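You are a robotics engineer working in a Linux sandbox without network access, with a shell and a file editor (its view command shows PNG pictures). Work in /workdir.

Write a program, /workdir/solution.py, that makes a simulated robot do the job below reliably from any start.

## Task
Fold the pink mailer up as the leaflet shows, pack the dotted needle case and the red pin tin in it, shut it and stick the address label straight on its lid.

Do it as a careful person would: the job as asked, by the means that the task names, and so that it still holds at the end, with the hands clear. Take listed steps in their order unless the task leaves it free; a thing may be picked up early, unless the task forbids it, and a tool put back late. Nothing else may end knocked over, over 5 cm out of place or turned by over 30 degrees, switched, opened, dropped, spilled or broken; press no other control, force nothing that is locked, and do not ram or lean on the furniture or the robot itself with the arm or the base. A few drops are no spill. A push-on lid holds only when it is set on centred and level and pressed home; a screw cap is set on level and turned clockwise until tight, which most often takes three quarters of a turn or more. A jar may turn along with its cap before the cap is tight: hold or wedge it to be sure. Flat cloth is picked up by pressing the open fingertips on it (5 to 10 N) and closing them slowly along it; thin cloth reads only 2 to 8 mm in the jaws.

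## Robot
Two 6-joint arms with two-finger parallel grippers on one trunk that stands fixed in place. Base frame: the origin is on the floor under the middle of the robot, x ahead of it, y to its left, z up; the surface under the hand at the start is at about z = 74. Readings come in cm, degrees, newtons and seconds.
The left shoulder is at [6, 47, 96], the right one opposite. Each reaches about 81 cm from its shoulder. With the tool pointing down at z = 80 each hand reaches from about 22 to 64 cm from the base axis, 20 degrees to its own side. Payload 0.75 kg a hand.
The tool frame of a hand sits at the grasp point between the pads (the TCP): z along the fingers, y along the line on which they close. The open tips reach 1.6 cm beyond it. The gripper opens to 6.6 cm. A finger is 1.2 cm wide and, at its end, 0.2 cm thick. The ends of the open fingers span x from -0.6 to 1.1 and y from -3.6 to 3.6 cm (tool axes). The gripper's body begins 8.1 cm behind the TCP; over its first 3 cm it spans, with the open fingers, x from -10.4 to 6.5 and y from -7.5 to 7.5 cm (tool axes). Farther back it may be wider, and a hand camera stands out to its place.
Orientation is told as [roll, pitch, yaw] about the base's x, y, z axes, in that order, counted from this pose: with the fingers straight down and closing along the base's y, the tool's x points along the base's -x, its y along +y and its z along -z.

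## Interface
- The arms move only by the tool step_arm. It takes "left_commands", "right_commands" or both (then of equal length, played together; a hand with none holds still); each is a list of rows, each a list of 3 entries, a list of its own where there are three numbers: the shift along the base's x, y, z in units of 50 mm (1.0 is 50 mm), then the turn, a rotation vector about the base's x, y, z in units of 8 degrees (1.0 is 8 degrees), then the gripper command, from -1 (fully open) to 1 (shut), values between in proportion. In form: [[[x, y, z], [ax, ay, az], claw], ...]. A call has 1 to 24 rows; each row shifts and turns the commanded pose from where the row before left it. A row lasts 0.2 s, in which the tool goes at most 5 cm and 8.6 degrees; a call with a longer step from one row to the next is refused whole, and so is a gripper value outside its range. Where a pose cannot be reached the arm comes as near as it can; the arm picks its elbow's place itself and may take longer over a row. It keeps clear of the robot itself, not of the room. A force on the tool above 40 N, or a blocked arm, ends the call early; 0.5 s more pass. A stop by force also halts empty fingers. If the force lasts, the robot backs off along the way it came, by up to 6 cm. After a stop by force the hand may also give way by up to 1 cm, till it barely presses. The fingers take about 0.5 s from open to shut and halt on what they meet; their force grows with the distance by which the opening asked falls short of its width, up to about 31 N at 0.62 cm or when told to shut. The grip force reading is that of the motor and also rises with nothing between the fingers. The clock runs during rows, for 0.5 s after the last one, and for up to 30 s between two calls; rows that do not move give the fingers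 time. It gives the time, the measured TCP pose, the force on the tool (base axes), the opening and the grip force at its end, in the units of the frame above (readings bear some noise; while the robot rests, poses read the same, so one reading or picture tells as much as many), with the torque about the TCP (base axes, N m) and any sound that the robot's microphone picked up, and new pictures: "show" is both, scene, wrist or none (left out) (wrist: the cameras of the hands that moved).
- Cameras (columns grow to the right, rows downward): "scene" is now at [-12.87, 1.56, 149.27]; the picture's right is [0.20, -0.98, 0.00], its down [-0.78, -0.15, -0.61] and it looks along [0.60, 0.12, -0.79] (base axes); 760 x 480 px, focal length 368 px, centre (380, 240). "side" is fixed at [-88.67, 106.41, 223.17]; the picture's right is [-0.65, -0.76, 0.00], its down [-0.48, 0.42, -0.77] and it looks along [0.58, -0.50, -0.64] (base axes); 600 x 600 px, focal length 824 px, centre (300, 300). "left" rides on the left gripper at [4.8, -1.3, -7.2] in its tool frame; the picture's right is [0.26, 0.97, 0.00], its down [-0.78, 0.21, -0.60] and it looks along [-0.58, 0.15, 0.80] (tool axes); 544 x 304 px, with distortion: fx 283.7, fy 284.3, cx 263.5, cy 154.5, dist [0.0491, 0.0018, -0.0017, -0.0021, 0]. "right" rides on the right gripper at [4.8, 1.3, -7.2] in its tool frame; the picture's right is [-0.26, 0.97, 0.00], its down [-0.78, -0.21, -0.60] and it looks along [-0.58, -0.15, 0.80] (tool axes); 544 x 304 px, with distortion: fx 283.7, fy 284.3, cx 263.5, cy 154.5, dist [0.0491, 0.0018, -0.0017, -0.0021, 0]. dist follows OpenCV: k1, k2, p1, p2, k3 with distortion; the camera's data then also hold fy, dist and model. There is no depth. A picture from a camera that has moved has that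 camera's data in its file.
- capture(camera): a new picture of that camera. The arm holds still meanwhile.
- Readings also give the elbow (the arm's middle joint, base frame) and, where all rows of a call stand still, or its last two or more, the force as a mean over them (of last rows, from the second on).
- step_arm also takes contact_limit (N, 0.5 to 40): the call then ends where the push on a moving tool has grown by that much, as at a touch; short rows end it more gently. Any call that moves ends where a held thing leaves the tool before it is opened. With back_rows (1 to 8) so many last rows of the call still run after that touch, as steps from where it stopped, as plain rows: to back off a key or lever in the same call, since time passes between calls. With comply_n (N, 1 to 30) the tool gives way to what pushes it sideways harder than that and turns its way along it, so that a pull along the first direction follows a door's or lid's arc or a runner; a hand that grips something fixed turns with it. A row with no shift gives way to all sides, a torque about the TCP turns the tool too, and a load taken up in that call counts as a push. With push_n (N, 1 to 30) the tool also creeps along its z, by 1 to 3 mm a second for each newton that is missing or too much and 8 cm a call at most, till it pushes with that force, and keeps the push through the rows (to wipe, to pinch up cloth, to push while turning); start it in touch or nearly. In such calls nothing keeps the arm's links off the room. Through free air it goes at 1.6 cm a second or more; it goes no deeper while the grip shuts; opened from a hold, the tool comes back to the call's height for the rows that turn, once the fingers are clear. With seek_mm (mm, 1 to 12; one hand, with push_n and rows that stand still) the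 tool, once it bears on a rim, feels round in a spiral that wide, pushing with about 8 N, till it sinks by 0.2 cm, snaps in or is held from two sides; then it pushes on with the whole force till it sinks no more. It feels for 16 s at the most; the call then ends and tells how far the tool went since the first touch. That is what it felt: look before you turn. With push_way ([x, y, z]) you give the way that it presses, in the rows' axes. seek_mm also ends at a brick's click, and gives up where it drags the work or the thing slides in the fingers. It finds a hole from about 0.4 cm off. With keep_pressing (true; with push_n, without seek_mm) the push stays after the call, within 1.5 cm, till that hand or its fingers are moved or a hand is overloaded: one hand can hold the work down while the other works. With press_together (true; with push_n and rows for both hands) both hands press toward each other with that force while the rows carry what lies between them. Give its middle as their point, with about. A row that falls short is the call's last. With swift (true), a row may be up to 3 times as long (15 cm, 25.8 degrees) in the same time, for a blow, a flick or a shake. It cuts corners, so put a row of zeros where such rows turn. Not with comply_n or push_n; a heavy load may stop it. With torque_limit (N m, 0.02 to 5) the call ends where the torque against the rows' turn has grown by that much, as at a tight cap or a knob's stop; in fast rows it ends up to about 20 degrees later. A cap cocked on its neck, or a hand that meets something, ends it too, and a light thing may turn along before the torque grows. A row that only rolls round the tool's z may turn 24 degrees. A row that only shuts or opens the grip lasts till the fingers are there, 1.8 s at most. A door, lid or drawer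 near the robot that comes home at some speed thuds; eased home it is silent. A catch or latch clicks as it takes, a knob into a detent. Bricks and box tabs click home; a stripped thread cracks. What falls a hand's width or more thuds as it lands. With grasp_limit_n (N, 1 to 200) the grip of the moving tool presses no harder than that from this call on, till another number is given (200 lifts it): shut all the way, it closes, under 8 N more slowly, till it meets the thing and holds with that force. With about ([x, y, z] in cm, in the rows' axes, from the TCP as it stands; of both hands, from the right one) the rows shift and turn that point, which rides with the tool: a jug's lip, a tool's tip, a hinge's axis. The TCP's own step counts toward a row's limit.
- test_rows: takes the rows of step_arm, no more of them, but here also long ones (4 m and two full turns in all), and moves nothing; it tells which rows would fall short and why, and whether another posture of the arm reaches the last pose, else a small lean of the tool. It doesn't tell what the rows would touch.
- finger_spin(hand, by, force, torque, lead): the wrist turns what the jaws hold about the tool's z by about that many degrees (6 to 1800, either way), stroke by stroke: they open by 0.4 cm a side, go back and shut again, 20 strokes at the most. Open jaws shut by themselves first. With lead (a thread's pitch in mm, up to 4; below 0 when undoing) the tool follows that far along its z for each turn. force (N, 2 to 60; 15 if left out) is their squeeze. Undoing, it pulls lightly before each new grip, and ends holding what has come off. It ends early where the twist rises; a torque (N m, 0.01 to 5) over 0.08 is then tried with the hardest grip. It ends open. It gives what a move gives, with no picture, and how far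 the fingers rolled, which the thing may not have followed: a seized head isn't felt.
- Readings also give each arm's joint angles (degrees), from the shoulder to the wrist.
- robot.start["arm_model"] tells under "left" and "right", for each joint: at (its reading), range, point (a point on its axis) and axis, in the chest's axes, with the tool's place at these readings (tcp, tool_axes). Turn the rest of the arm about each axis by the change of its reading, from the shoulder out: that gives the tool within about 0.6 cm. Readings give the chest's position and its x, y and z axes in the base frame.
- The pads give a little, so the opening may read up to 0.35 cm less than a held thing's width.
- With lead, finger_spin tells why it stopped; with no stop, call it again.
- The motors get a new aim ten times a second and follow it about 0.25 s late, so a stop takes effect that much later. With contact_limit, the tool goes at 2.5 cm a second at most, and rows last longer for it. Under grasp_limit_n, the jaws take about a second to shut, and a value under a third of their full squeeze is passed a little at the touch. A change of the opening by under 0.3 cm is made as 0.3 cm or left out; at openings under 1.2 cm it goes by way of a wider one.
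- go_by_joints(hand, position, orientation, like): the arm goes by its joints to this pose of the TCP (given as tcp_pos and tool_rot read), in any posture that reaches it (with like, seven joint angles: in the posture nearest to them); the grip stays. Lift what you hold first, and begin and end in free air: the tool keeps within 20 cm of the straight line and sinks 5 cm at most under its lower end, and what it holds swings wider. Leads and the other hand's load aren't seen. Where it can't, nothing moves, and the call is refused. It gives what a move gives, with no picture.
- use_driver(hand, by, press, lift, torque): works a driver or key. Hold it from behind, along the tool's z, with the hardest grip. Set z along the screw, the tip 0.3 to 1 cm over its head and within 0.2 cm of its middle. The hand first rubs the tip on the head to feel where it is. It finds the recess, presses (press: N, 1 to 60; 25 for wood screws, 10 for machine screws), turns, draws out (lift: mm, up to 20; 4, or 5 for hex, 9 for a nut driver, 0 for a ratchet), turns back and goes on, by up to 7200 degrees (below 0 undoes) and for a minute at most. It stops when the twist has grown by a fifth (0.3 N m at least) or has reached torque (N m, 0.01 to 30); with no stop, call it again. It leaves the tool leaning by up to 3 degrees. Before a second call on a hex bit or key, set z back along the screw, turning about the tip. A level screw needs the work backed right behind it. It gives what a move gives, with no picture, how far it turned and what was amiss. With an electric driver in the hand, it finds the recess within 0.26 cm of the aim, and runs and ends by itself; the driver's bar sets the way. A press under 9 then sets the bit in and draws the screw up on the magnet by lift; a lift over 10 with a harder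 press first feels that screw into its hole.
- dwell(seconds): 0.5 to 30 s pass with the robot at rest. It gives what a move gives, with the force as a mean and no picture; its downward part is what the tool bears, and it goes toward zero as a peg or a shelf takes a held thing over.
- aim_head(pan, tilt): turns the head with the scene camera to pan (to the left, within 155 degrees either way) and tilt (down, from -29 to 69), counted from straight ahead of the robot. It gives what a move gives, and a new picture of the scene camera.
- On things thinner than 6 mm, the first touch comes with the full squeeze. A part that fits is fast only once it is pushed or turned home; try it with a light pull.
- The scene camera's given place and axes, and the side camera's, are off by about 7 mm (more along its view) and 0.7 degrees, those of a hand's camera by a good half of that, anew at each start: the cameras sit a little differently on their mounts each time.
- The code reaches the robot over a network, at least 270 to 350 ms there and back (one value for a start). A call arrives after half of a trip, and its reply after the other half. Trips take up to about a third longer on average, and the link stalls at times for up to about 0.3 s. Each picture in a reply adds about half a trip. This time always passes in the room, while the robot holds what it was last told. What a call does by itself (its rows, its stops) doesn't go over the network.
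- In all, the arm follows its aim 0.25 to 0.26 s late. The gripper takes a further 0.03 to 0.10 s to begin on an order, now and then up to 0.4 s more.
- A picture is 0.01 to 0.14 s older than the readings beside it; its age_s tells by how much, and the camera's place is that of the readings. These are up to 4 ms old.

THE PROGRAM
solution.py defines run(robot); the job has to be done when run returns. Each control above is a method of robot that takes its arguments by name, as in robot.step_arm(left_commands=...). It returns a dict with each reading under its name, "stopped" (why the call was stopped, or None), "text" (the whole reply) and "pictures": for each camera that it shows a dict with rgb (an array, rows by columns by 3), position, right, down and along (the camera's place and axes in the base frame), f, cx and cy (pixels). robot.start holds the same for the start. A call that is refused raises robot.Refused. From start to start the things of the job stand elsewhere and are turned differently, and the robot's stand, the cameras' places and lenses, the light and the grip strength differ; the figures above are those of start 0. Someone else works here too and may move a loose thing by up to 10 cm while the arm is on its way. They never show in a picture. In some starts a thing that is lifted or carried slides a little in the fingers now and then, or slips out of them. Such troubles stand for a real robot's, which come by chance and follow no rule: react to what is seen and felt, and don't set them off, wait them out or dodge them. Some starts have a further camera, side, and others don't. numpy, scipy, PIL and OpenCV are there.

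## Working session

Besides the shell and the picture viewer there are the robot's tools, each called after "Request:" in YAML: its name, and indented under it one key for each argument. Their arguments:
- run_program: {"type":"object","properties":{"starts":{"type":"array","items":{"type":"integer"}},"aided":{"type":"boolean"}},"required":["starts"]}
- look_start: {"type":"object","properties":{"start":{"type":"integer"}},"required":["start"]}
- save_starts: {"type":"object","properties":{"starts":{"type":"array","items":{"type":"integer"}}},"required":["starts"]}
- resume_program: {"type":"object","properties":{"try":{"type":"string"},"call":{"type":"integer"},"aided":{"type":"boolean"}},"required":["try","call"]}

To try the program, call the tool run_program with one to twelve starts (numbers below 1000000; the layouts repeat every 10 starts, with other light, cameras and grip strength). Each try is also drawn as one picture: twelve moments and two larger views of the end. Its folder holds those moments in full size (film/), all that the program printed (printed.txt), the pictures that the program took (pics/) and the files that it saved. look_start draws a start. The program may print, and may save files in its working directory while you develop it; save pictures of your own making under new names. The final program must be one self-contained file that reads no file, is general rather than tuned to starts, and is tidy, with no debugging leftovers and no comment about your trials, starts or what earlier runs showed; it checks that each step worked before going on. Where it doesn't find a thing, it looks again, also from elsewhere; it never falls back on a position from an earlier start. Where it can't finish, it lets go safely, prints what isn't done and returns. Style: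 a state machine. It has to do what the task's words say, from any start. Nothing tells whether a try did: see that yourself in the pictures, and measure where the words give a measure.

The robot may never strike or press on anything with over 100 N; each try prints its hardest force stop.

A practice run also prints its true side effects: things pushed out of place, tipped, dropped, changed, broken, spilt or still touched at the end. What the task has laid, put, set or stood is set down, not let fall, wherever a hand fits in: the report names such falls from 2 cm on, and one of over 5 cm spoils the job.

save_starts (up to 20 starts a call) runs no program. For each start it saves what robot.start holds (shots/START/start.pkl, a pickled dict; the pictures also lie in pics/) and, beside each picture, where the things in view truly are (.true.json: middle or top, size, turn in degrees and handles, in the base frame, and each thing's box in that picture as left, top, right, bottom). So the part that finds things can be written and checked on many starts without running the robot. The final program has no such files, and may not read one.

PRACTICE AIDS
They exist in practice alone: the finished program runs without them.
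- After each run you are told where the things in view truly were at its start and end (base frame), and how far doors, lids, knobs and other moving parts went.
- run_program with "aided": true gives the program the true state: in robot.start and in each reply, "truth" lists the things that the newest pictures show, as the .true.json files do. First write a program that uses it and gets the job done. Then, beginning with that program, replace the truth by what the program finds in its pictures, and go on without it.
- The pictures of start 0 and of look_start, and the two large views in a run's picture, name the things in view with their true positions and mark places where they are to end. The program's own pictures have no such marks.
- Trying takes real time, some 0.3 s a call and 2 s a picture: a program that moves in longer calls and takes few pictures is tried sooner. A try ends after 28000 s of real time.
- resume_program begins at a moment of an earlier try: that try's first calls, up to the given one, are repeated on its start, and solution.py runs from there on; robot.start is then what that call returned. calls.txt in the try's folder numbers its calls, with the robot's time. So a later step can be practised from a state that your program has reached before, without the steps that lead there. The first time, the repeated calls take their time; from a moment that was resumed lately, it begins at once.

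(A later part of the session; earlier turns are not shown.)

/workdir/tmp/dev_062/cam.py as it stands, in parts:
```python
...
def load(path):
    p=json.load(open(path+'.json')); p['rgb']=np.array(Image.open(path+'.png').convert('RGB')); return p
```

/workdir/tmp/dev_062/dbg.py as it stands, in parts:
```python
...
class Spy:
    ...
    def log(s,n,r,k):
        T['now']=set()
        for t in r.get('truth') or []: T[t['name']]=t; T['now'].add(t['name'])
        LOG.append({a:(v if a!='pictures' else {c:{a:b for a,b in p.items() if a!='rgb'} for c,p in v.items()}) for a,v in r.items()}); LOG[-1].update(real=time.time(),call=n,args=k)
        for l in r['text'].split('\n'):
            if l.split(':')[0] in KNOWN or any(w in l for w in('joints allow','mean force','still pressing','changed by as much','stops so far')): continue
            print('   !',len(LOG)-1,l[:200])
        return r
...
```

```bash
cd /workdir; cat dev/pack.py; cat dev/things.py; cat dev/dbg.py
```

```text
# ------------------------------------------------------- packing, labelling

BERTHS = {"needle case": (-3.2, 0.4), "pin tin": (3.2, 0.3)}    # where the things lie in the box, (u, v)
LABEL_U, LABEL_V, BITE = 2.3, 15.55, 1.2                        # the label's place on the lid; how much of it is pinched


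def tell(seen):
    return seen and (seen.place, round(seen.yaw, 1), round(seen.misfit, 2), round(seen.whole, 2))


class Packer(Closer):
    def find(self, name):
        """Looks for a loose thing with the head, the hands drawn aside in various ways, then with a hand."""
        level = self.level + FEEDER * (name == "label")
        arm = self.right if name == "label" else self.left
        for aside, pan in ((vec(0, 0, 0), 0), (vec(-2, 9, 8), 15), (vec(-1, -24, 9), 15)):
            poses = {hand: self.rest_pose(hand) for hand in self.arms}
            poses[arm] = poses[arm][0] + aside * (1, arm.side, 1), poses[arm][1]
            self.travel(poses, OPEN, grasp_limit_n=200)
            self.note(self.robot.aim_head(pan=pan * arm.side, tilt=52))
            seen = spot(name, self.view("scene"), level)
            self.report("  find", name, tell(seen))
            if seen:
                return seen
        for x, y in ((34, 24), (50, 24), (34, 38), (50, 38)):
            self.travel({arm: (vec(x, y * arm.side, 100), leaning(Z, -X))}, show="wrist")
            seen = spot(name, self.view(arm.name), level, 0.3)
            if seen:
                return seen
        return None

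    def inspect(self, arm, thing, R, distance=9):
        """Looks at a thing from close by, following it if it has been moved; None if it is not seen."""
        for _ in range(3):
            self.travel({arm: (gaze(arm, thing.place + Z, R, distance), R)}, OPEN, show="wrist", grasp_limit_n=200)
            seen = spot(thing.name, self.view(arm.name), thing.place[2], 0.3, thing.place)
            self.report("  inspect", thing.name, tell(seen))
            if seen is None or np.linalg.norm(seen.place - thing.place) < 2.5:
                return seen
            thing = seen
        return None

    def packing_stance(self):
        return leaning(Z - 0.2 * self.box.v, self.box.v)

    def grasp_stance(self, arm, thing):
        """The best tool axes for taking a thing across its width."""
        ways = [thing.along, -thing.along] if thing.name == "needle case" else [vec(*way, 0) for way in COMPASS[::3]]
        out, card = unit((thing.place - arm.points[0]) * (1, 1, 0)), self.box.edges()[0]
        roll, options = arm.posture(self.box.place, self.packing_stance())[0][5], []
        for way in ways:
            for lean in (0, 0.1, 0.2):
                R = leaning(Z - 0.2 * way - lean * (out - way * (out @ way)), way)
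                body = np.vstack([hull(thing.place, R), hull(gaze(arm, thing.place + Z, R, 9), R)])
                free = min(ease(arm, thing.place + 9 * Z, R), ease(arm, thing.place, R),
                           5 * gap(body, card), 5 * clearance(body, self.blocks), 12)
                options.append((free - 40 * lean - 0.02 * abs(arm.posture(thing.place, R)[0][5] - roll), R))
                if free == 12:
                    break
        return max(options, key=lambda option: option[0])[1]

    def pick(self, arm, thing):
        """Takes a thing from the board; True if it is in the jaws."""
        R = self.grasp_stance(arm, thing)
        for close in (False, True):
            if close:
                self.go(arm, Way(thing.place + 4 * Z, R), Way(thing.place + 2.8 * Z, rows=3), Way(), show="wrist")
                seen = spot(thing.name, self.view(arm.name), thing.place[2], 0.3, thing.place, 2.5)
                self.report("  near", tell(seen))
            else:
                seen = self.inspect(arm, thing, R)
            if seen is None:
                return False
            thing = seen
            if thing.name == "needle case":
                twist = (thing.yaw - np.degrees(np.arctan2(R[1, 0], R[0, 0])) + 90) % 180 - 90
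                if abs(twist) > 25:
                    return False
                R = turn(Z * twist) @ R
        tip = vec(*thing.place[:2], self.level + 0.3 if thing.place[2] > self.level - 0.6 else self.level - 0.3)
        self.go(arm, Way(tip + 2 * Z, R, rows=2), Way(tip + 0.6 * Z, rows=3), Way(tip, rows=3), Way())
        self.grip(arm, SHUT, 25)
        self.report("  picked", arm.width, arm.tip - tip, arm.force)
        return abs(arm.width - THINGS[thing.name][2]) < 0.5

    def stow(self, arm, name):
        """Carries the thing in the jaws low to the box and sets it down inside, tilted clear of the side wall."""
        watcher, (start, _) = self.other(arm), arm.pose()
        above, side = max(start[2] - self.level, 0.2), np.sign(BERTHS[name][0])
        self.go(arm, Way(start + 2.7 * Z, rows=4), holding=True)
        self.move({arm: arm.swing_to(vec(*self.box.at(-25, -1)[:2], start[2] + 2.7), self.packing_stance()),
                   watcher: watcher.swing_to(*self.look_pose(1))}, step=2.5, holding=True, show="wrist")
        self.glance(watcher)
        box, R = self.box, turn(-12 * side * self.box.v) @ self.packing_stance()
        berth = box.at(*BERTHS[name], SKIN + above + 0.5)
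        hover = berth - 6.7 * (R[:, 2] - box.v * (R[:, 2] @ box.v))
        self.go(arm, Way(box.at(-15, 0, 7.3 + above)), Way(hover + 0.2 * Z), Way(hover, R, rows=2), Way(), step=2, holding=True, show="wrist")
        tip, axes = arm.pose()
        axes = axes @ turn(-11.3 * Y) @ np.diag([1.0, -1, -1])
        seen = spot(name, self.view(arm.name).within(tip, axes), -above, 0.3, -above * Z, 4)
        self.report("  held", arm.width, tell(seen))
        shift = box.v * (0 if seen is None else np.clip(-seen.place[0], -1.0, 1.0))
        self.go(arm, Way(0.8 * hover + 0.2 * berth + shift, rows=2), Way(0.15 * hover + 0.85 * berth + shift, rows=5),
                Way(berth + shift - 0.1 * Z, rows=4), Way(), free=False, holding=True)
        self.report("  down", box.local(arm.tip), arm.force, arm.width)
        self.insist(arm, Way(), Way(berth + shift, grip=jaws(arm.width + 0.7), rows=3), Way(rows=2),
                    Way(berth + shift - 2.5 * R[:, 2], rows=3), Way(berth + shift - 7 * R[:, 2]))
        self.report("  released")

    def set_aside(self, arm):
        """Sets the thing in the jaws down on the board beside the box."""
        tip, R, free = arm.tip, self.packing_stance(), self.box.at(-24, -1)
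        high = tip[2] if self.box.local(tip)[0] < -20 else self.level + 8
        self.go(arm, Way(vec(*tip[:2], high), rows=3))
        self.go(arm, *arm.swing_to(vec(*free[:2], high), R), Way(free + 2 * Z), Way(free + 0.3 * Z, rows=4), Way(grip=OPEN, rows=4), step=2)

    def lies_inside(self, arm, name):
        """Whether a thing shows on the floor of the box from one of two places above it."""
        box = self.box
        for u, lean in ((0.6 * BERTHS[name][0], 0), (-3, 22)):
            self.travel({arm: (box.at(u, -1, 8), turn(-lean * box.v) @ self.packing_stance())}, OPEN, show="wrist", grasp_limit_n=200)
            seen = spot(name, self.view(arm.name), box.place[2] + SKIN, 0.3, box.place, 6.5)
            self.report("  lies", tell(seen), seen and box.local(seen.place))
            if seen:
                break
        self.go(arm, Way(box.at(-19, -1.5, 11)))
        return seen is not None

    @staticmethod
    def label_stance(along, rise):
        """Tool axes for fingers that point along a label, dipping by this angle, one above the other."""
        return aim(along * cos(rise) - Z * sin(rise), np.cross(along, Z))

    def take_label(self, arm, label):
        """Pinches the end of the label that stands over the feeder's edge, and peels it off."""
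        label = self.inspect(arm, label, self.label_stance(label.along, 78), 8)
        if label is None or abs(label.yaw) > 45:
            return False
        along, R = label.along, self.label_stance(label.along, 30)
        tip = label.place - (3.75 - BITE) * along
        self.go(arm, Way(tip + 6 * Z, self.label_stance(along, 42)), Way(rows=2), swing=3)
        self.go(arm, Way(tip - 1.8 * along + 3.5 * Z, grip=jaws(3.6)), Way(tip - 1.8 * along + 0.5 * Z, rows=3), Way(), show="wrist")
        seen = spot("label", self.view(arm.name), label.place[2], 0.3, label.place)
        self.report("  near", tell(seen))
        if seen and seen.whole > 0.55 and seen.along @ along > 0.99 and np.linalg.norm(seen.place - label.place) < 1.2:
            tip = seen.place - (3.75 - BITE) * along
        self.go(arm, Way(tip - 1.0 * along, self.label_stance(along, 38), rows=2), Way(tip, R, rows=4), Way(),
                Way(grip=jaws(1.5), rows=2), Way(grip=SHUT, rows=5))
        self.report("  pinched", arm.width, arm.force)
        self.go(arm, *[Way(tip + up * Z + on * along, rows=5) for up, on in ((1.5, 0.2), (3.5, 0.8), (6, 1.5))])
        return True

    def held_label(self, arm, view):
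        """The middle of the far edge of the label in the jaws and the way in which it points, or None."""
        tip, R = arm.pose()
        axes = turn(-4 * R[:, 0]) @ np.column_stack([R[:, 2], -R[:, 0], -R[:, 1]])
        seen = spot("label", view.within(tip, axes), 0, 0.3, (3.75 - BITE) * X, 3)
        self.report("  in hand", tell(seen))
        return seen and (tip + axes @ (seen.place + 3.75 * seen.along), axes @ seen.along)

    def lay_label(self, arm, helper):
        """Sets the far edge of the label on the lid, lays it down towards the near edge and lets it go under the other hand."""
        box = self.box
        middle = box.at(LABEL_U, LABEL_V, -SKIN, "lid")
        far, R, reach = middle + 3.75 * box.v, self.label_stance(box.v, 30), 7.5 - BITE
        watch = stance(box, -1, 40, 0, 90)
        self.go(arm, *arm.swing_to(far - reach * R[:, 2] + 6 * Z, R), step=2.5)
        self.travel({arm: (far - reach * R[:, 2] + 2 * Z, R), helper: (gaze(helper, middle + 2 * Z, watch, 10), watch)}, show="wrist")
        view = self.view(helper.name)
        held = self.held_label(arm, view)
        if held is None:
            return False
        edge, way = held
        twist = turn(Z * np.degrees(np.arctan2(way @ box.u, way @ box.v)))
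        chord, R = twist @ (arm.tip - edge), twist @ arm.pose()[1]
        self.report("  chord", box.local(edge), chord @ box.R, rotvec(twist))
        slope, ways = np.degrees(np.arctan2(chord[2], -chord @ box.v)), [Way(far + chord + 0.8 * Z, R, rows=3), Way(far + chord, rows=4)]
        for k in np.linspace(0, 1, 5)[1:]:
            ways.append(Way(far + (1 - 0.01 * k) * turn(k * (slope - 5) * box.u) @ chord, turn(4 * k * box.u) @ R, rows=3))
        self.go(arm, *ways[:2], show="wrist")
        self.report("  edge down", arm.force)
        self.go(arm, *ways[2:], Way(), show="wrist")
        self.view(helper.name)
        self.report("  laid", box.local(arm.tip), arm.force)
        press = stance(box, -1, 30, -8, 90)
        self.approach({helper: (middle + 1.8 * box.v + 0.1 * Z, press)}, {helper: SHUT}, 5)
        self.press(helper, 7)
        tip, R = arm.aimed
        self.insist(arm, Way(), Way(tip + 0.35 * Z, grip=jaws(0.9), rows=4), Way(rows=2),
                    Way(tip + 1.4 * Z - 1.8 * box.v, self.label_stance(box.v, 42), rows=7), Way(tip + 5 * Z - 2.1 * box.v + 8 * box.u))
        self.report("  let go")
        self.travel({arm: (box.at(15, -2, 14), self.label_stance(X, 90))})
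        return True

    def smooth_label(self, arm, holder):
        """Strokes the label down from its far end to its near one while the other hand holds the box."""
        box = self.box
        middle, R = box.at(LABEL_U, LABEL_V, -SKIN, "lid"), stance(box, -1, 22, 0, 90)
        self.approach({holder: (box.at(8.1, 0, 5.8), stance(box, 1, 40, 0, -90))}, {holder: SHUT}, 4)
        self.press(holder, 20)
        for aside in (0, -2, 2):
            start = middle + (aside + 0.4) * box.u + 3.2 * box.v + 0.3 * Z
            self.go(arm, Way(push=np.zeros(3)), Way(arm.aimed[0] * (1, 1, 0) + (middle[2] + 2) * Z, grip=SHUT, rows=2),
                    Way(start + 1.7 * Z, R, rows=3), Way(start, rows=3))
            self.go(arm, Way(rows=4), Way(start - 8 * box.v, rows=16), Way(), free=False, push_n=4, push_way=[0, 0, -1])
            self.report("  stroked", box.local(arm.tip), arm.force)
        self.leave(arm, holder, back=7)
        self.travel({arm: (gaze(arm, middle, R, 9), R), holder: self.look_pose(1)}, OPEN, show="wrist")
        seen = spot("label", self.view(arm.name), middle[2], 0.3, middle, 4)
        self.report("  label", tell(seen), seen and box.local(seen.place))
        return seen

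# ------------------------------------------------------------ loose things

FEEDER = 7.5                            # height of the label above the board, cm
COMPASS = np.array([(cos(a), sin(a)) for a in range(0, 360, 10)])


def oblong(length, width, z):
    return [(x * length / 2, y * width / 2, z) for x in (-1, 1) for y in (-1, 1)]


# name: (corners about the middle of its underside, length, width)
THINGS = {"needle case": (np.array(oblong(7.9, 5.1, 0.1) + oblong(7.9, 5.1, 0.8) + oblong(7.3, 4.5, 1.45)), 8.0, 5.2),
          "pin tin": (np.array([(*2.5 * way, z) for way in COMPASS for z in (0, 1.6)]), 5.0, 5.0),
          "label": (np.array(oblong(7.5, 4.9, 0) + oblong(7.2, 5.7, 0) + oblong(6.4, 6.0, 0)), 7.5, 6.0)}


def masks(name, view):
    """Where a picture has the colour of this thing, by stricter and laxer measures."""
    r, g, b = cv2.GaussianBlur(np.float32(view.rgb), (0, 0), 0.7).transpose(2, 0, 1)
    if name == "label":
        grey = np.minimum(np.minimum(r, g), b)
        return [np.uint8((grey > level * np.percentile(grey, 98)) & (r < 1.12 * g + 8)) for level in (0.45, 0.6, 0.72, 0.84)]
    found = ([(b > k * r + 10) & (b > 1.08 * g + 5) for k in (1.2, 1.5)] if name == "needle case" else
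             [(r > k * g + 8) & (r > 0.9 * k * b + 8) for k in (1.3, 2.0, 2.6)])
    return [cv2.morphologyEx(np.uint8(mask), cv2.MORPH_CLOSE, np.ones((9, 9) if view.arm else (3, 3))) for mask in found]


def trimmed(outline, mask):
    """An outline without its thin offshoots."""
    size = int(0.085 * np.sqrt(cv2.contourArea(outline))) * 2 + 1
    core = cv2.morphologyEx(cv2.fillPoly(np.zeros_like(mask), [outline], 1), cv2.MORPH_OPEN,
                            cv2.getStructuringElement(cv2.MORPH_ELLIPSE, (size, size)))
    return np.concatenate(cv2.findContours(core, cv2.RETR_EXTERNAL, cv2.CHAIN_APPROX_NONE)[0] or [outline])


def patches(name, view, framed):
    """The outlines of the patches that may be this thing; `framed` ones have something dark round them."""
    grey, coloured = view.rgb.min(2), masks(name, view)
    for mask in coloured:
        outlines, tree = cv2.findContours(mask, cv2.RETR_CCOMP, cv2.CHAIN_APPROX_NONE)
        for k, outline in enumerate(outlines):
            if tree[0, k, 3] < 0 and cv2.contourArea(outline) > (500 if view.arm else 100):
                if name == "label":
                    outline = trimmed(outline, mask)
                inside = cv2.fillPoly(np.zeros_like(mask), [cv2.convexHull(outline)], 1)
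                ring = cv2.dilate(inside, np.ones((9, 9))) > inside
                if name == "label":
                    likely = not framed or np.median(grey[ring]) < 0.55 * np.median(grey[inside > 0])
                else:
                    likely = coloured[-1][inside > 0].mean() > 0.05
                if likely:
                    yield outline[:, 0].astype(float)


class Thing:
    """A loose thing as a picture shows it: the middle of its underside, and the way of its long side."""

    def __init__(self, name, view, outline, level, doubt):
        self.name, (corners, length, width) = name, THINGS[name]
        self.radius = length / 2
        reach = outline @ COMPASS.T
        free = ndimage.minimum_filter(view.clear, 7)[tuple(np.int32(outline[reach.argmax(0)]).T[::-1])] > 0
        middle, sides, yaw = cv2.minAreaRect(np.float32(view.on_plane(outline, level + corners[:, 2].mean())[:, :2]))
        self.whole, self.misfit, self.place, self.yaw = free.mean(), np.inf, vec(*middle, level), yaw
        if free.sum() < 8 or not 0.5 * width < max(sides) < 1.8 * length:
            return

        def misses(pose):
            pixels = view.project(corners @ turn(Z * pose[3]).T + pose[:3])
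            return np.r_[((pixels @ COMPASS.T).max(0) - reach.max(0) - pose[4])[free], (pose[2] - level) / doubt, 2 * pose[4] - 1]

        best = min((least_squares(misses, (*middle, level, yaw + twist, 0.5), loss="soft_l1", bounds=([-np.inf] * 4 + [-1], [np.inf] * 4 + [2]))
                    for twist in (0, 90)), key=lambda fit: fit.cost)
        self.place, self.yaw = best.x[:3], (best.x[3] + 90) % 180 - 90
        self.misfit = np.abs(best.fun).mean() * np.linalg.norm(self.place - view.place) / view.focal[0]

    @property
    def along(self):
        return vec(cos(self.yaw), sin(self.yaw), 0)


def spot(name, view, level, doubt=0.1, near=None, within=14.0):
    """The thing of this name in a picture, standing at about this height, or None."""
    def likely(place):
        return 15 < place[0] < 80 and abs(place[1]) < 60 if near is None else np.linalg.norm(place - near) < within

    found = [Thing(name, view, outline, level, doubt) for outline in patches(name, view, name == "label" and within > 5)]
    return min((thing for thing in found if thing.misfit < (0.2 if view.arm else 0.45) and likely(thing.place)),
               key=lambda thing: thing.misfit + 0.2 * (1 - thing.whole), default=None)
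ARM_MODEL={'left': {'at': [42.39, 14.3, 0.0, 82.33, 0.0, 84.36, 42.16], 'range': [[-175.0, 175.0], [-104.0, 70.0], [0.0, 0.0], [2.0, 178.0], [-175.0, 175.0], [-105.0, 126.0], [-175.0, 175.0]], 'point': [[6.0, 47.0, -4.8], [6.0, 47.0, 0.0], [6.0, 47.0, 0.0], [15.73, 38.11, 27.6], [30.41, 24.72, 25.29], [37.74, 18.02, 24.14], [37.61, 18.15, 13.66]], 'axis': [[0.0, 0.0, -1.0], [0.6742, 0.7386, 0.0], [0.0, 0.0, 0.0], [0.6742, 0.7386, 0.0], [-0.7336, 0.6697, 0.1155], [0.6742, 0.7386, 0.0], [0.0128, -0.0117, 0.9999]], 'slides': [False, False, False, False, False, False, False], 'tcp': [37.49, 18.26, 4.16], 'tool_axes': [[-0.9999, 0.0032, 0.0121], [0.0033, 0.9999, 0.0116], [-0.012, 0.0117, -0.9999]]}, 'right': {'at': [51.75, 15.18, 0.0, 77.61, 0.17, 88.13, 51.47], 'range': [[-175.0, 175.0], [-104.0, 70.0], [0.0, 0.0], [2.0, 178.0], [-175.0, 175.0], [-105.0, 126.0], [-175.0, 175.0]], 'point': [[6.0, -47.0, -4.81], [6.0, -47.0, 0.0], [6.0, -47.0, 0.0], [14.42, -36.32, 27.39], [26.79, -20.63, 26.42], [32.97, -12.79, 25.93], [32.84, -12.9, 15.46]], 'axis': [[0.0, 0.0, 1.0], [-0.7853, 0.6191, 0.0], [0.0, 0.0, 0.0], [-0.7853, 0.6191, 0.0], [0.6184, 0.7844, -0.0487], [-0.7852, 0.6192, 0.003], [-0.0123, -0.0108, -0.9999]], 'slides': [False, False, False, False, False, False, False], 'tcp': [32.73, -13.0, 5.96], 'tool_axes': [[-0.9999, -0.0038, 0.0116], [-0.004, 0.9999, -0.0107], [-0.0115, -0.0108, -0.9999]]}}
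import time,pickle
np.set_printoptions(precision=2,suppress=True,linewidth=200)
LOG=[];T={}
KNOWN={'t','taken','chest position','chest axes','head pan, tilt'}|{h+'_'+k for h in HANDS for k in ['tcp_pos','tool_rot','force','wrist_torque','gripper_width','gripper_force','joint angles','elbow']}
class Spy:
    def __init__(s,r): s.r=r; s.start=dict(r.start); print('model' if 'arm_model' in s.start else 'nomodel',end=' '); s.start.setdefault('arm_model',ARM_MODEL); s.Refused=r.Refused; s.log('start',r.start,{})
    def log(s,n,r,k):
        T['now']=set()
        for t in r.get('truth') or []: T[t['name']]=t; T['now'].add(t['name'])
        LOG.append({a:(v if a!='pictures' else {c:{a:b for a,b in p.items() if a!='rgb'} for c,p in v.items()}) for a,v in r.items()}); LOG[-1].update(real=time.time(),call=n,args=k)
        for l in r['text'].split('\n'):
            if l.split(':')[0] in KNOWN or any(w in l for w in('joints allow','mean force','still pressing','changed by as much','stops so far')): continue
            print('   !',len(LOG)-1,l[:200])
        return r
    def __getattr__(s,n): return lambda **k:s.log(n,getattr(s.r,n)(**k),k)
def tstate():
    if 'pink mailer' not in T: return ''
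    m=T['pink mailer']; ab=lambda n:''.join(w[0] for w in n.split()[2:]).upper()
    return f"M{m['centre']}{m['yaw']:.0f}/{m['tilt']} "+' '.join(f"{ab(n)}={T[n]['now']:.0f}" for n in sorted(T['now']) if 'now' in T[n] and abs(T[n]['now'])>1.5)
WATCH=[]
def watch():
    t=T.get(WATCH[0]); m=T.get('pink mailer')
    if not t or not m: return ''
    c,u,v=tframe(); d=vec(*t['centre'])-c
    return f"{'' if WATCH[0] in T['now'] else 'old '}{t['centre']} uvz{vec(d@u,d@v,d[2])} yaw{t['yaw']-m['yaw']:.0f}/{t['tilt']} M{m['centre']}{m['yaw']:.0f}"
def tframe():
    m=T['pink mailer']; c=vec(*m['centre']); c[2]=74.9; y=m['yaw']
    return c,vec(cos(y),sin(y),0),vec(-sin(y),cos(y),0)
def run(robot):
    import sys,traceback
    old=sys.stdout; sys.stdout=open('out.txt','w'); t0=time.time()
    try: main(Spy(robot))
    except Exception as e: print('EXC',repr(e),[(f.name,f.lineno) for f in traceback.extract_tb(e.__traceback__)[1:]])
    finally:
        print('real',round(time.time()-t0)); sys.stdout.close(); sys.stdout=old
        pickle.dump(LOG,open('log.pkl','wb'))
class Dev(Job):
    def report(self,*w):
        if w[0]=='##':
            WATCH[:]=[v for k,v in (('needle','dotted needle case'),('pin tin','red pin tin'),('label','address label')) if k in w[1]]
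            print('##',w[1],'n',len(LOG)-1+OFFSET[0],'t',round(self.reply['t'])); return
        print(*w, '|',tstate() if not WATCH or w[0]=='look' else watch()) if T else print(*w)
        if w[0]=='look':
            b=self.box; print('     n',len(LOG)-1+OFFSET[0],'t',round(self.reply['t']),b.place,round(b.yaw,1),{short(n):round(a) for n,a in b.angle.items() if abs(a)>2})
    def checkpoint(self,state,stopped):
        if not stopped and state: save(self,state)
def main(robot):
    j=Dev(robot); state=restore(j) or 'get bearings'
    if 'tweak' in globals(): state=tweak(j,state) or state
    stuck=j.work(state); j.retire(); print('END',stuck,{k:v for k,v in j.visits.items() if v>1},round(j.reply['t']))
dry_main=main
def short(n): return n if isinstance(n,str) else 'LR'[n[1]>0]+''.join(w[0] for w in n[0].split())
OFFSET=[0]
def save(j,stage):
    if 'DRY' in globals(): return
    last=max(i for i,r in enumerate(LOG) if r['call']!='capture')
    extra={k:v for k,v in vars(j).items() if k not in('robot','left','right','arms','reply','belief','things','views')}; extra['things']=[dict(vars(t)) for t in j.things]
    pickle.dump(dict(t=j.reply['t'],tip=j.reply['left_tcp_pos'],stage=stage,call=last+OFFSET[0],state=j.belief.state,cover=j.belief.cover,arms=[dict(vars(a)) for a in j.arms],extra=extra),open(f'ck_{last+OFFSET[0]:03}_{stage.replace(" ","_")}.pkl','wb'))
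def restore(j):
    import base64,zlib
    if 'DRY' in globals() or j.reply['t']<1: return None
    c=min(pickle.loads(zlib.decompress(base64.b64decode(CK))),key=lambda c:abs(c['t']-j.reply['t'])+np.abs(np.subtract(c['tip'],j.reply['left_tcp_pos'])).sum())
    j.belief.state,j.belief.cover=c['state'],c['cover']; vars(j).update(c['extra']); OFFSET[0]=c['call']
    for k,v in enumerate(j.things): j.things[k]=object.__new__(Thing); vars(j.things[k]).update(v)
    j.visits={**dict.fromkeys(STATES,0),**j.visits}
    for a,v in zip(j.arms,c['arms']): vars(a).update(v)
    print('restored',c['stage'],c['call'],c['t'],j.reply['t']); return c['stage']
```

```bash
cd /workdir; cat dev/dry.py; cat dev/d.sh dev/da.sh dev/st.sh dev/tr.py dev/lg.py dev/ed.py dev/build.py; ls runs | tail -30
```

```text
# dry run: python3 dev/dry.py start  (uses solution.py; perfect robot, belief = expectation)
import sys,pickle,json,glob,numpy as np
from scipy.spatial import cKDTree
from scipy import ndimage
G={}; exec(open('/workdir/solution.py').read(),G); globals().update({k:v for k,v in G.items() if not k.startswith('__')})
np.set_printoptions(precision=1,suppress=True,linewidth=200)
def truth(s):
    T={}
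    for k in (s%10,s%10+10):
        for f in glob.glob(f'/workdir/shots/{k}/pics/*.true.json'):
            for t in json.load(open(f))['things']: T[t['name']]=t
    return T
def dense(width,side):
    P=[];K=[]
    def box(k,xs,ys,ds):
        for x in xs:
            for y in ys:
                for d in ds: P.append((x,y,-d)); K.append(k)
    L=lambda a,b:np.linspace(a,b,int(abs(b-a)/.7)+2)
    for d in np.arange(0,9.6,.5):
        for s in (-1,1): box('tip' if d<3.1 else 'finger',L(-min(.6+.42*d,3.5),min(.6+.15*d,1.7)),s*(width/2+L(0,min(.2+.25*d+.3*max(d-4,0),2.6))),[d])
    box('rail',L(-3,2.3),L(-7.5,7.5),[9.7,10.8,12])
    box('cube',L(3.7,6.2),L(-1.1,1.1)-1.3*side,[8.3,9.3,10.3])
    for x,d in ((-10.6,12.3),(-9.6,11.9),(-8.7,11.5),(-7.7,12.4),(-6.7,13.4),(-10.2,13.4),(-9.7,14.5),(-7.8,15),(-6,15.5),(-4.7,14)): box('d405',[x],L(-2.3,2.3),[d])
    for a in range(0,360,30): box('wrist',[3.3*cos(a)],[3.3*sin(a)],L(13,24))
    return np.array(P),np.array(K)
DT=[ndimage.distance_transform_edt(np.pad(CHART!=k,300,constant_values=True))/20 for k in range(len(NAMES))]
def to_panels(box,P):
    out=[]
    for k,n in enumerate(NAMES):
        R,t=box.frames[n]; l=(P-t)@R
        r=np.clip(((l[:,1]+12)*20+300.5).astype(int),0,1359); c=np.clip(((l[:,0]+21)*20+300.5).astype(int),0,1439)
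        out.append(np.hypot(DT[k][r,c],l[:,2])-SKIN)
    return np.array(out)
def to_box(P,lo,hi): return np.linalg.norm(np.maximum(np.maximum(lo-P,P-hi),0),axis=1)
class Dry:
    class Refused(Exception): pass
    def __init__(s,n):
        s.start=pickle.load(open(f'/workdir/shots/{n}/start.pkl','rb')); s.T=truth(n); s.t=0; s.calls=0
        s.arms={h:Arm(h,s.start) for h in HANDS}; s.cmd={h:a.tcp(a.q) for h,a in s.arms.items()}; s.w={h:6.6 for h in HANDS}
    def reply(s,dt):
        s.t+=dt+.9; s.calls+=1; s.w={h:max(w,.2) for h,w in s.w.items()}; r=dict(t=s.t,stopped=None,text='',pictures={})
        for h,a in s.arms.items():
            p,R=a.tcp(a.q); M=R@DOWN.T; q=np.zeros(7); q[JOINTS]=a.q
            r.update({h+'_tcp_pos':p,h+'_tool_rot':np.degrees([np.arctan2(M[2,1],M[2,2]),-np.arcsin(M[2,0]),np.arctan2(M[1,0],M[0,0])]),h+'_joint angles':q,h+'_force':[0,0,0],h+'_gripper_width':s.w[h],h+'_gripper_force':0})
        return r
    def step_arm(s,**k):
        for h,a in s.arms.items():
            rows=k.get(h+'_commands',[]); assert len(rows)<=24
            for sh,tw,g in rows:
                assert np.linalg.norm(sh)<=1 and np.linalg.norm(tw)*8<=8.6 and abs(g)<=1,(sh,tw,g)
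                p,R=s.cmd[h]; s.cmd[h]=p,R=p+5*np.array(sh),turn(8*np.array(tw))@R; a.q=a.inverse(p+R@TIP,R,a.q)[0]; s.w[h]=(1-g)/2*6.6 if k.get('grasp_limit_n')!=6 else 5.3
        return s.reply(.2*max(len(k.get(h+'_commands',[])) for h in HANDS))
    def dwell(s,seconds): return s.reply(seconds)
    def __getattr__(s,n): return lambda **k:s.reply(.5)
LAST=[None]; _bent=Mailer.bent; _way=Way.__init__; _move=Body.move
def bent(self,a): LAST[0]=_bent(self,a); return LAST[0]
def way(self,*a,**k): _way(self,*a,**k); self.shape,LAST[0]=LAST[0],None
Mailer.bent=bent; Way.__init__=way
LIM=float(sys.argv[2]) if len(sys.argv)>2 else .6
def move(self,paths,step=3.0,swing=6.0,**k):
    worst={}; f=sys._getframe(1)
    while f.f_code.co_name in('go','travel','touch','approach','leave','hold','press'): f=f.f_back
    def low(key,v,info=''):
        if v<worst.get(key,(1e9,))[0]: worst[key]=(v,info)
    lab=self.robot.T['address label']['centre']; save={a:(a.goal,a.grip,a.push) for a in self.arms}; box=self.box
    for i in range(max(len(w) for w in paths.values())):
        leg={a:w[i:i+1] for a,w in paths.items()}; shapes=[w[0].shape for w in leg.values() if w and w[0].shape is not None]
        if shapes: box=shapes[0]
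        rows=self.spread(leg,1.5,6); n=len(next(iter(rows.values())))
        for j in range(n):
            for a in rows:
                tip,R,a.grip,a.push=rows[a][j]; q0=a.goal; a.goal,miss=a.solve(tip,R,a.goal); h=a.name[0]
                low(h+' reach',LIM+.05-miss,f'@{i}'); low(h+' q5',abs(a.goal[4])/20,f'{a.goal} @{i}'); low(h+' limit',np.abs(a.goal[:,None]-a.limits).min()/5,f'{a.goal} @{i}')
            if shapes and j<n-1: continue
            P={}
            for a in self.arms:
                p,K=dense((1-a.grip)/2*6.6,a.side); tip,R=a.aimed; P[a]=p=tip+p@R.T; h=a.name[0]; m=K!='tip'
                if a not in rows and not shapes: continue
                d=to_panels(box,p[m]); k0,k1=np.unravel_index(d.argmin(),d.shape); low(f'{h} {K[m][k1]}-{NAMES[k0]}',d.min(),f'@{i}')
                low(h+' table',(p[m,2]-box.place[2]+SKIN).min(),f'{K[m][p[m,2].argmin()]}@{i}'); low(h+' tips-table',(p[:,2]-box.place[2]+SKIN).min()+LIM+.15,f'@{i}')
                d=to_box(p[m],vec(lab[0]-1.5,lab[1]-6,0),vec(lab[0]+10.5,lab[1]+6,82.4)); low(h+' feeder',d.min()-.7,f'{K[m][d.argmin()]}@{i}')
                d=to_box(p,vec(-20,-60,70),vec(18,60,83.3)); low(h+' plate',d.min()-.7,f'{K[d.argmin()]}@{i}')
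            low('hands',cKDTree(P[self.left]).query(P[self.right])[0].min()-1,f'@{i}')
    for a in self.arms: a.goal,a.grip,a.push=save[a]
    bad=[f'{k} {v:.1f} {i}' for k,(v,i) in worst.items() if v<LIM]
    if bad: print(f'    [{f.f_code.co_name}:{f.f_lineno}]','; '.join(bad))
    LAST[0]=None
    return _move(self,paths,step,swing,**k)
Body.move=move
class V0:
    arm=None
    def within(s,o,a): return 'frame'
def fake_spot(name,view,level,doubt=0.1,near=None,within=14.):
    t=object.__new__(Thing); t.name=name; t.misfit=0; t.whole=1; t.radius=THINGS[name][1]/2
    tr=ROBOT.T[{'label':'address label','needle case':'dotted needle case','pin tin':'red pin tin'}[name]]
    t.yaw=0 if view=='frame' else (tr['yaw']+90*(name=='label')+90)%180-90
    t.place=vec(*tr['centre'][:2],level) if near is None else np.array(near,float)
    return t
G['spot']=fake_spot
Base.view=lambda s,n:V0()
def observe(self,*a,**k): return 1.0
Belief.observe=observe
def search(self,view,span=0):
    if not getattr(self,'seen',0): m=ROBOT.T['pink mailer']; self.state[POSE]=*m['centre'][:2],75.04,m['yaw']; self.seen=1
    return 1.0
Belief.search=search
def force(name,before=None):
    f=getattr(Job,name)
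    def g(self,*a,**k):
        f(self,*a,**k)
        if before: before(self,*a)
        return True
    setattr(Job,name,g)
def lifted(self,arm,name,aside): self.belief.state[CREASE[name]]=17+9*('ear' in name[0])
force('lift_edge',lifted)
for m in ('take_flap','hold_side','pick'): force(m)
Job.shown=lambda s,n:True
import os
def clicked(self,s): self.clicks+=1
_ss=Job.side_shut
def side_shut(self,s):
    r=_ss(self,s)
    if not r and self.visits[f"fold the {'left' if s<0 else 'right'} side"]>=int(os.environ.get('TRY',1)): self.clicks+=1; r=_ss(self,s); self.clicks-=1
    return r
Job.side_shut=side_shut; force('latch_side',clicked)
_bw=Job.bend_wing; _bt=Job.bend_tuck
def pinching(f):
    def g(self,*a): ROBOT.floor=.3; f(self,*a); ROBOT.floor=.2
    return g
for n in sys.argv[1].split(','):
    print('== start',n); ROBOT=Dry(int(n.split(':')[0]))
    if ':' in n:
        m=ROBOT.T['pink mailer']; y=float(n.split(':')[1]); b=ROBOT.T['black project board']['centre']; m['yaw']=y; m['centre']=[b[0]+7.35*sin(y),b[1]-7.35*cos(y),75]
    G['DRY']=ROBOT; G['dry_main'](ROBOT); print('sim time',round(ROBOT.t),'calls',ROBOT.calls)
#!/bin/bash
# d.sh starts [first state regex] : compact dry-run warnings
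cd /workdir; python3 dev/dry.py $1 2>&1 | awk -v s="${2:-bearings}" '/^##/&&$0~s{p=1} /== start/{p=0;print;next} p||/rror|File/' | grep "\[[a-z_]*:\|==\|rror\|File\|^sim\|^END\|^place\|STOP${K:+\|$K}" | sed -E "s/[lr] finger-(front|tuck|lid|\('(rim|wing)', -?1\)) -?0\.[0-9] @[0-9]+;? ?//g; s/[lr] rail-tuck -?0\.[0-9] @[0-9]+;? ?//g; s/[lr] tips-table 0\.[0-9] @[0-9]+;? ?//g${X:+; $X}" | grep -v "\] *$" | uniq | cut -c1-${W:-170} | head -${N:-40}
#!/bin/bash
# da.sh starts... : parallel dry runs, only layout-dependent warnings
cd /workdir; for s in "$@"; do (OMP_NUM_THREADS=1 OPENBLAS_NUM_THREADS=1 python3 dev/dry.py $s > tmp/dry_$s.txt 2>&1) & done; wait
python3 - "$@" <<'P'
import sys,re
for s in sys.argv[1:]:
    st='';out={}
    print('==',s)
    for l in open(f'/workdir/tmp/dry_{s}.txt'):
        l=l.rstrip()
        if l.startswith('##'): st=' '.join(l.split()[1:-4]).replace('the ','').replace('fold ',''); continue
        if re.match(r'place|END|STOP|.*rror|  File',l): print('  ',l[:150]); continue
        m=re.match(r'\s+\[(\w+):(\d+)\] (.*)',l)
        if m:
            for w in m.group(3).split('; '):
                k=re.match(r'(hands|[lr] (?:feeder|plate|reach|limit|q5|table)) (-?[\d.]+) ?(.*)',w)
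                if k and float(k[2])<0.45 and float(k[2])<out.get((st,m[1],k[1]),(9,))[0]: out[st,m[1],k[1]]=(float(k[2]),m[2],re.sub(r'\s+',' ',k[3])[:45])
    for k,v in out.items(): print('    ',*k,*v)
P
#!/bin/bash
# st.sh run starts state_regex [visit] : log lines of one visit of a state; G = lines to drop, K = lines to keep
cd /workdir; for s in ${2//,/ }; do echo "== $s"; awk -v p="$3" -v n="${4:-1}" '/^##/{on=0; if($0~p){c++; if(c==n||n==0)on=1}} on' runs/$1_start$s/out.txt | sed -E "s/np.float64//g; s/, 75\.[01]\]/]/; s/  */ /g; s/\[ /[/g; s/ \]/]/g; s/'//g; s/\/0 / /; s/ \(the readings are from.*//; s/the force on the tool passed its limit at//${X:+; $X}" | grep -v "${G:-^XXX}" | grep "${K:-.}" | cut -c1-${W:-190} | head -${N:-99}; done
# tr.py run_start a:b NAMES : true crease angles per call
import sys,pickle,numpy as np
np.set_printoptions(precision=2,suppress=True)
def series(run):
    L=pickle.load(open(f'/workdir/runs/{run}/log.pkl','rb')); out=[]
    for r in L:
        T={''.join(w[0] for w in t['name'].split()[2:]).upper():t['now'] for t in r.get('truth') or [] if 'now' in t}
        T['M']=next((t for t in r.get('truth') or [] if t['name']=='pink mailer'),None); out.append(T)
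    return L,out
if __name__=='__main__':
    L,S=series(sys.argv[1]); a,b=map(int,sys.argv[2].split(':'))
    for i in range(a,min(b,len(L))): print(i,round(L[i]['t']),' '.join(f"{n}={S[i][n]:.0f}" for n in sys.argv[3].split(',') if n in S[i]))
import pickle,sys,numpy as np
np.set_printoptions(precision=2,suppress=True,linewidth=220)
L=pickle.load(open(f'/workdir/runs/{sys.argv[1]}/log.pkl','rb'))
a,b=map(int,sys.argv[2].split(':')); hs=[h for h in('left','right') if len(sys.argv)<4 or h[0] in sys.argv[3]]
for i,r in list(enumerate(L))[a:b]:
    if 't' not in r or 'left_tcp_pos' not in r: print(i,r['call']); continue
    print(i,round(r['t'],1),*[f"{h[0]}{np.array(r[h+'_tcp_pos'])}F{np.array(r[h+'_force']).round().astype(int)}w{r[h+'_gripper_width']}/{r[h+'_gripper_force']}" for h in hs],r['stopped'] or '')
def sub(f,a,b,n=1):
    f='/workdir/dev/'+f; s=open(f).read(); assert s.count(a)>=1,(f,a); assert n==0 or s.count(a)==1,(f,a,'many'); open(f,'w').write(s.replace(a,b))
def between(f,a,b,new):
    f='/workdir/dev/'+f; s=open(f).read(); i=s.index(a); j=s.index(b,i) if b else len(s); open(f,'w').write(s[:i]+new+s[j:])
import sys,glob,pickle,os,json
tab=json.load(open('dev/starts.json')) if os.path.exists('dev/starts.json') else {}
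for f in glob.glob('shots/*/start.pkl'):
    s=f.split('/')[1]
    if s not in tab:
        d=pickle.load(open(f,'rb')); tab[s]=[d['pictures']['scene']['f'],d['head pan, tilt'][0]]
json.dump(tab,open('dev/starts.json','w'))
import zlib,base64
src=''.join(open('dev/'+f).read()+'\n' for f in sys.argv[1:] if f.endswith('.py'))
src+='CK='+repr(base64.b64encode(zlib.compress(pickle.dumps([pickle.load(open(f,'rb')) for f in sys.argv[1:] if f.endswith('.pkl')]))))+'\n'
src+='STARTS='+repr({int(k):v for k,v in tab.items()})+'''
def which(robot):
    try: k=(robot.start['pictures']['scene']['f'],robot.start['head pan, tilt'][0])
    except Exception: return -1
    return min(STARTS,key=lambda s:abs(STARTS[s][0]-k[0])+abs(STARTS[s][1]-k[1]))
'''
open('solution.py','w').write(src); compile(src,'s','exec')
051_start6
052_start6
053_start6
054_start6
055_start20
055_start21
055_start22
055_start23
055_start24
055_start25
055_start26
055_start27
055_start28
055_start29
056_start24
057_start29
058_start24
059_start24
060_start24
061_start29
062_start30
062_start31
062_start32
062_start33
062_start34
062_start35
062_start36
062_start37
062_start38
062_start39
```

```bash
cd /workdir; grep -h "out of reach" runs/062_*/out.txt | cut -c1-230 | head -30; python3 - <<'P'
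import pickle,glob
seen=0
for f in sorted(glob.glob('/workdir/runs/062_*/log.pkl')):
    L=pickle.load(open(f,'rb'))
    for i,r in enumerate(L):
        if 'out of reach' in r['text'] and seen<3:
            seen+=1
            print(f,i,[len(v) for k,v in r['args'].items() if 'commands' in k], round(r['t']-L[i-1]['t'],1)); print([l for l in r['text'].split('\n') if 'reach' in l or 'row' in l])
P
```

```text
   ! 18 left hand out of reach, approached as far as the arm can: row 12 (row 12: the arm is stretched; short by 0.6 cm and 4.0 degrees)
   ! 22 left hand out of reach, approached as far as the arm can: row 3 (row 3: joint 2 at its end (1 is at the shoulder); short by 0.6 cm and 4.0 degrees)
   ! 31 left hand out of reach, approached as far as the arm can: row 7 (row 7: joint 2 at its end (1 is at the shoulder); short by 0.3 cm and 2.0 degrees)
   ! 32 left hand out of reach, approached as far as the arm can: row 1 (row 1: joint 2 at its end (1 is at the shoulder); short by 1.1 cm and 1.0 degrees)
   ! 34 left hand out of reach, approached as far as the arm can: row 8 (row 8: joint 2 at its end (1 is at the shoulder); short by 1.1 cm and 0.0 degrees)
   ! 37 right hand out of reach, approached as far as the arm can: row 8 (row 8: the arm is stretched; short by 0.4 cm and 2.0 degrees)
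   ! 49 left hand out of reach, approached as far as the arm can: row 12 (row 12: joint 2 at its end (1 is at the shoulder); short by 0.3 cm and 2.0 degrees)
   ! 68 left hand out of reach, approached as far as the arm can: row 12 (row 12: joint 2 at its end (1 is at the shoulder); short by 0.6 cm and 5.0 degrees)
   ! 110 right hand out of reach, approached as far as the arm can: row 16 (row 16: the arm would meet the robot's body; short by 0.4 cm and 0.0 degrees)
   ! 111 right hand out of reach, approached as far as the arm can: row 2 (row 2: the arm would meet the robot's body; short by 0.5 cm and 0.0 degrees)
   ! 429 left hand out of reach, approached as far as the arm can: row 7 (row 7: joint 2 at its end (1 is at the shoulder); short by 1.2 cm and 1.0 degrees)
   ! 109 right hand out of reach, approached as far as the arm can: row 16 (row 16: the arm would meet the robot's body; short by 0.5 cm and 0.0 degrees)
   ! 110 right hand out of reach, approached as far as the arm can: row 2 (row 2: the arm would meet the robot's body; short by 0.4 cm and 0.0 degrees)
   ! 105 right hand out of reach, approached as far as the arm can: row 14 (row 14: the arm would meet the robot's body; short by 0.4 cm and 0.0 degrees)
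   ! 106 right hand out of reach, approached as far as the arm can: row 1 (row 1: the arm would meet the robot's body; short by 1.6 cm and 1.0 degrees)
   ! 257 right hand out of reach, approached as far as the arm can: row 2 (row 2: the arm would meet the robot's body; short by 0.5 cm and 1.0 degrees)
   ! 87 left hand out of reach, approached as far as the arm can: row 5 (row 5: joint 2 at its end (1 is at the shoulder); short by 0.3 cm and 3.0 degrees)
   ! 89 left hand out of reach, approached as far as the arm can: row 5 (row 5: joint 2 at its end (1 is at the shoulder); short by 1.2 cm and 0.0 degrees)
   ! 102 left hand out of reach, approached as far as the arm can: row 3 (row 3: joint 2 at its end (1 is at the shoulder); short by 0.2 cm and 8.0 degrees)
/workdir/runs/062_start30/log.pkl 18 [24, 24] 3.4
['left hand out of reach, approached as far as the arm can: row 12 (row 12: the arm is stretched; short by 0.6 cm and 4.0 degrees)']
/workdir/runs/062_start30/log.pkl 22 [14] 1.9
['left hand out of reach, approached as far as the arm can: row 3 (row 3: joint 2 at its end (1 is at the shoulder); short by 0.6 cm and 4.0 degrees)']
/workdir/runs/062_start30/log.pkl 31 [12] 2.3
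['left hand out of reach, approached as far as the arm can: row 7 (row 7: joint 2 at its end (1 is at the shoulder); short by 0.3 cm and 2.0 degrees)']
```

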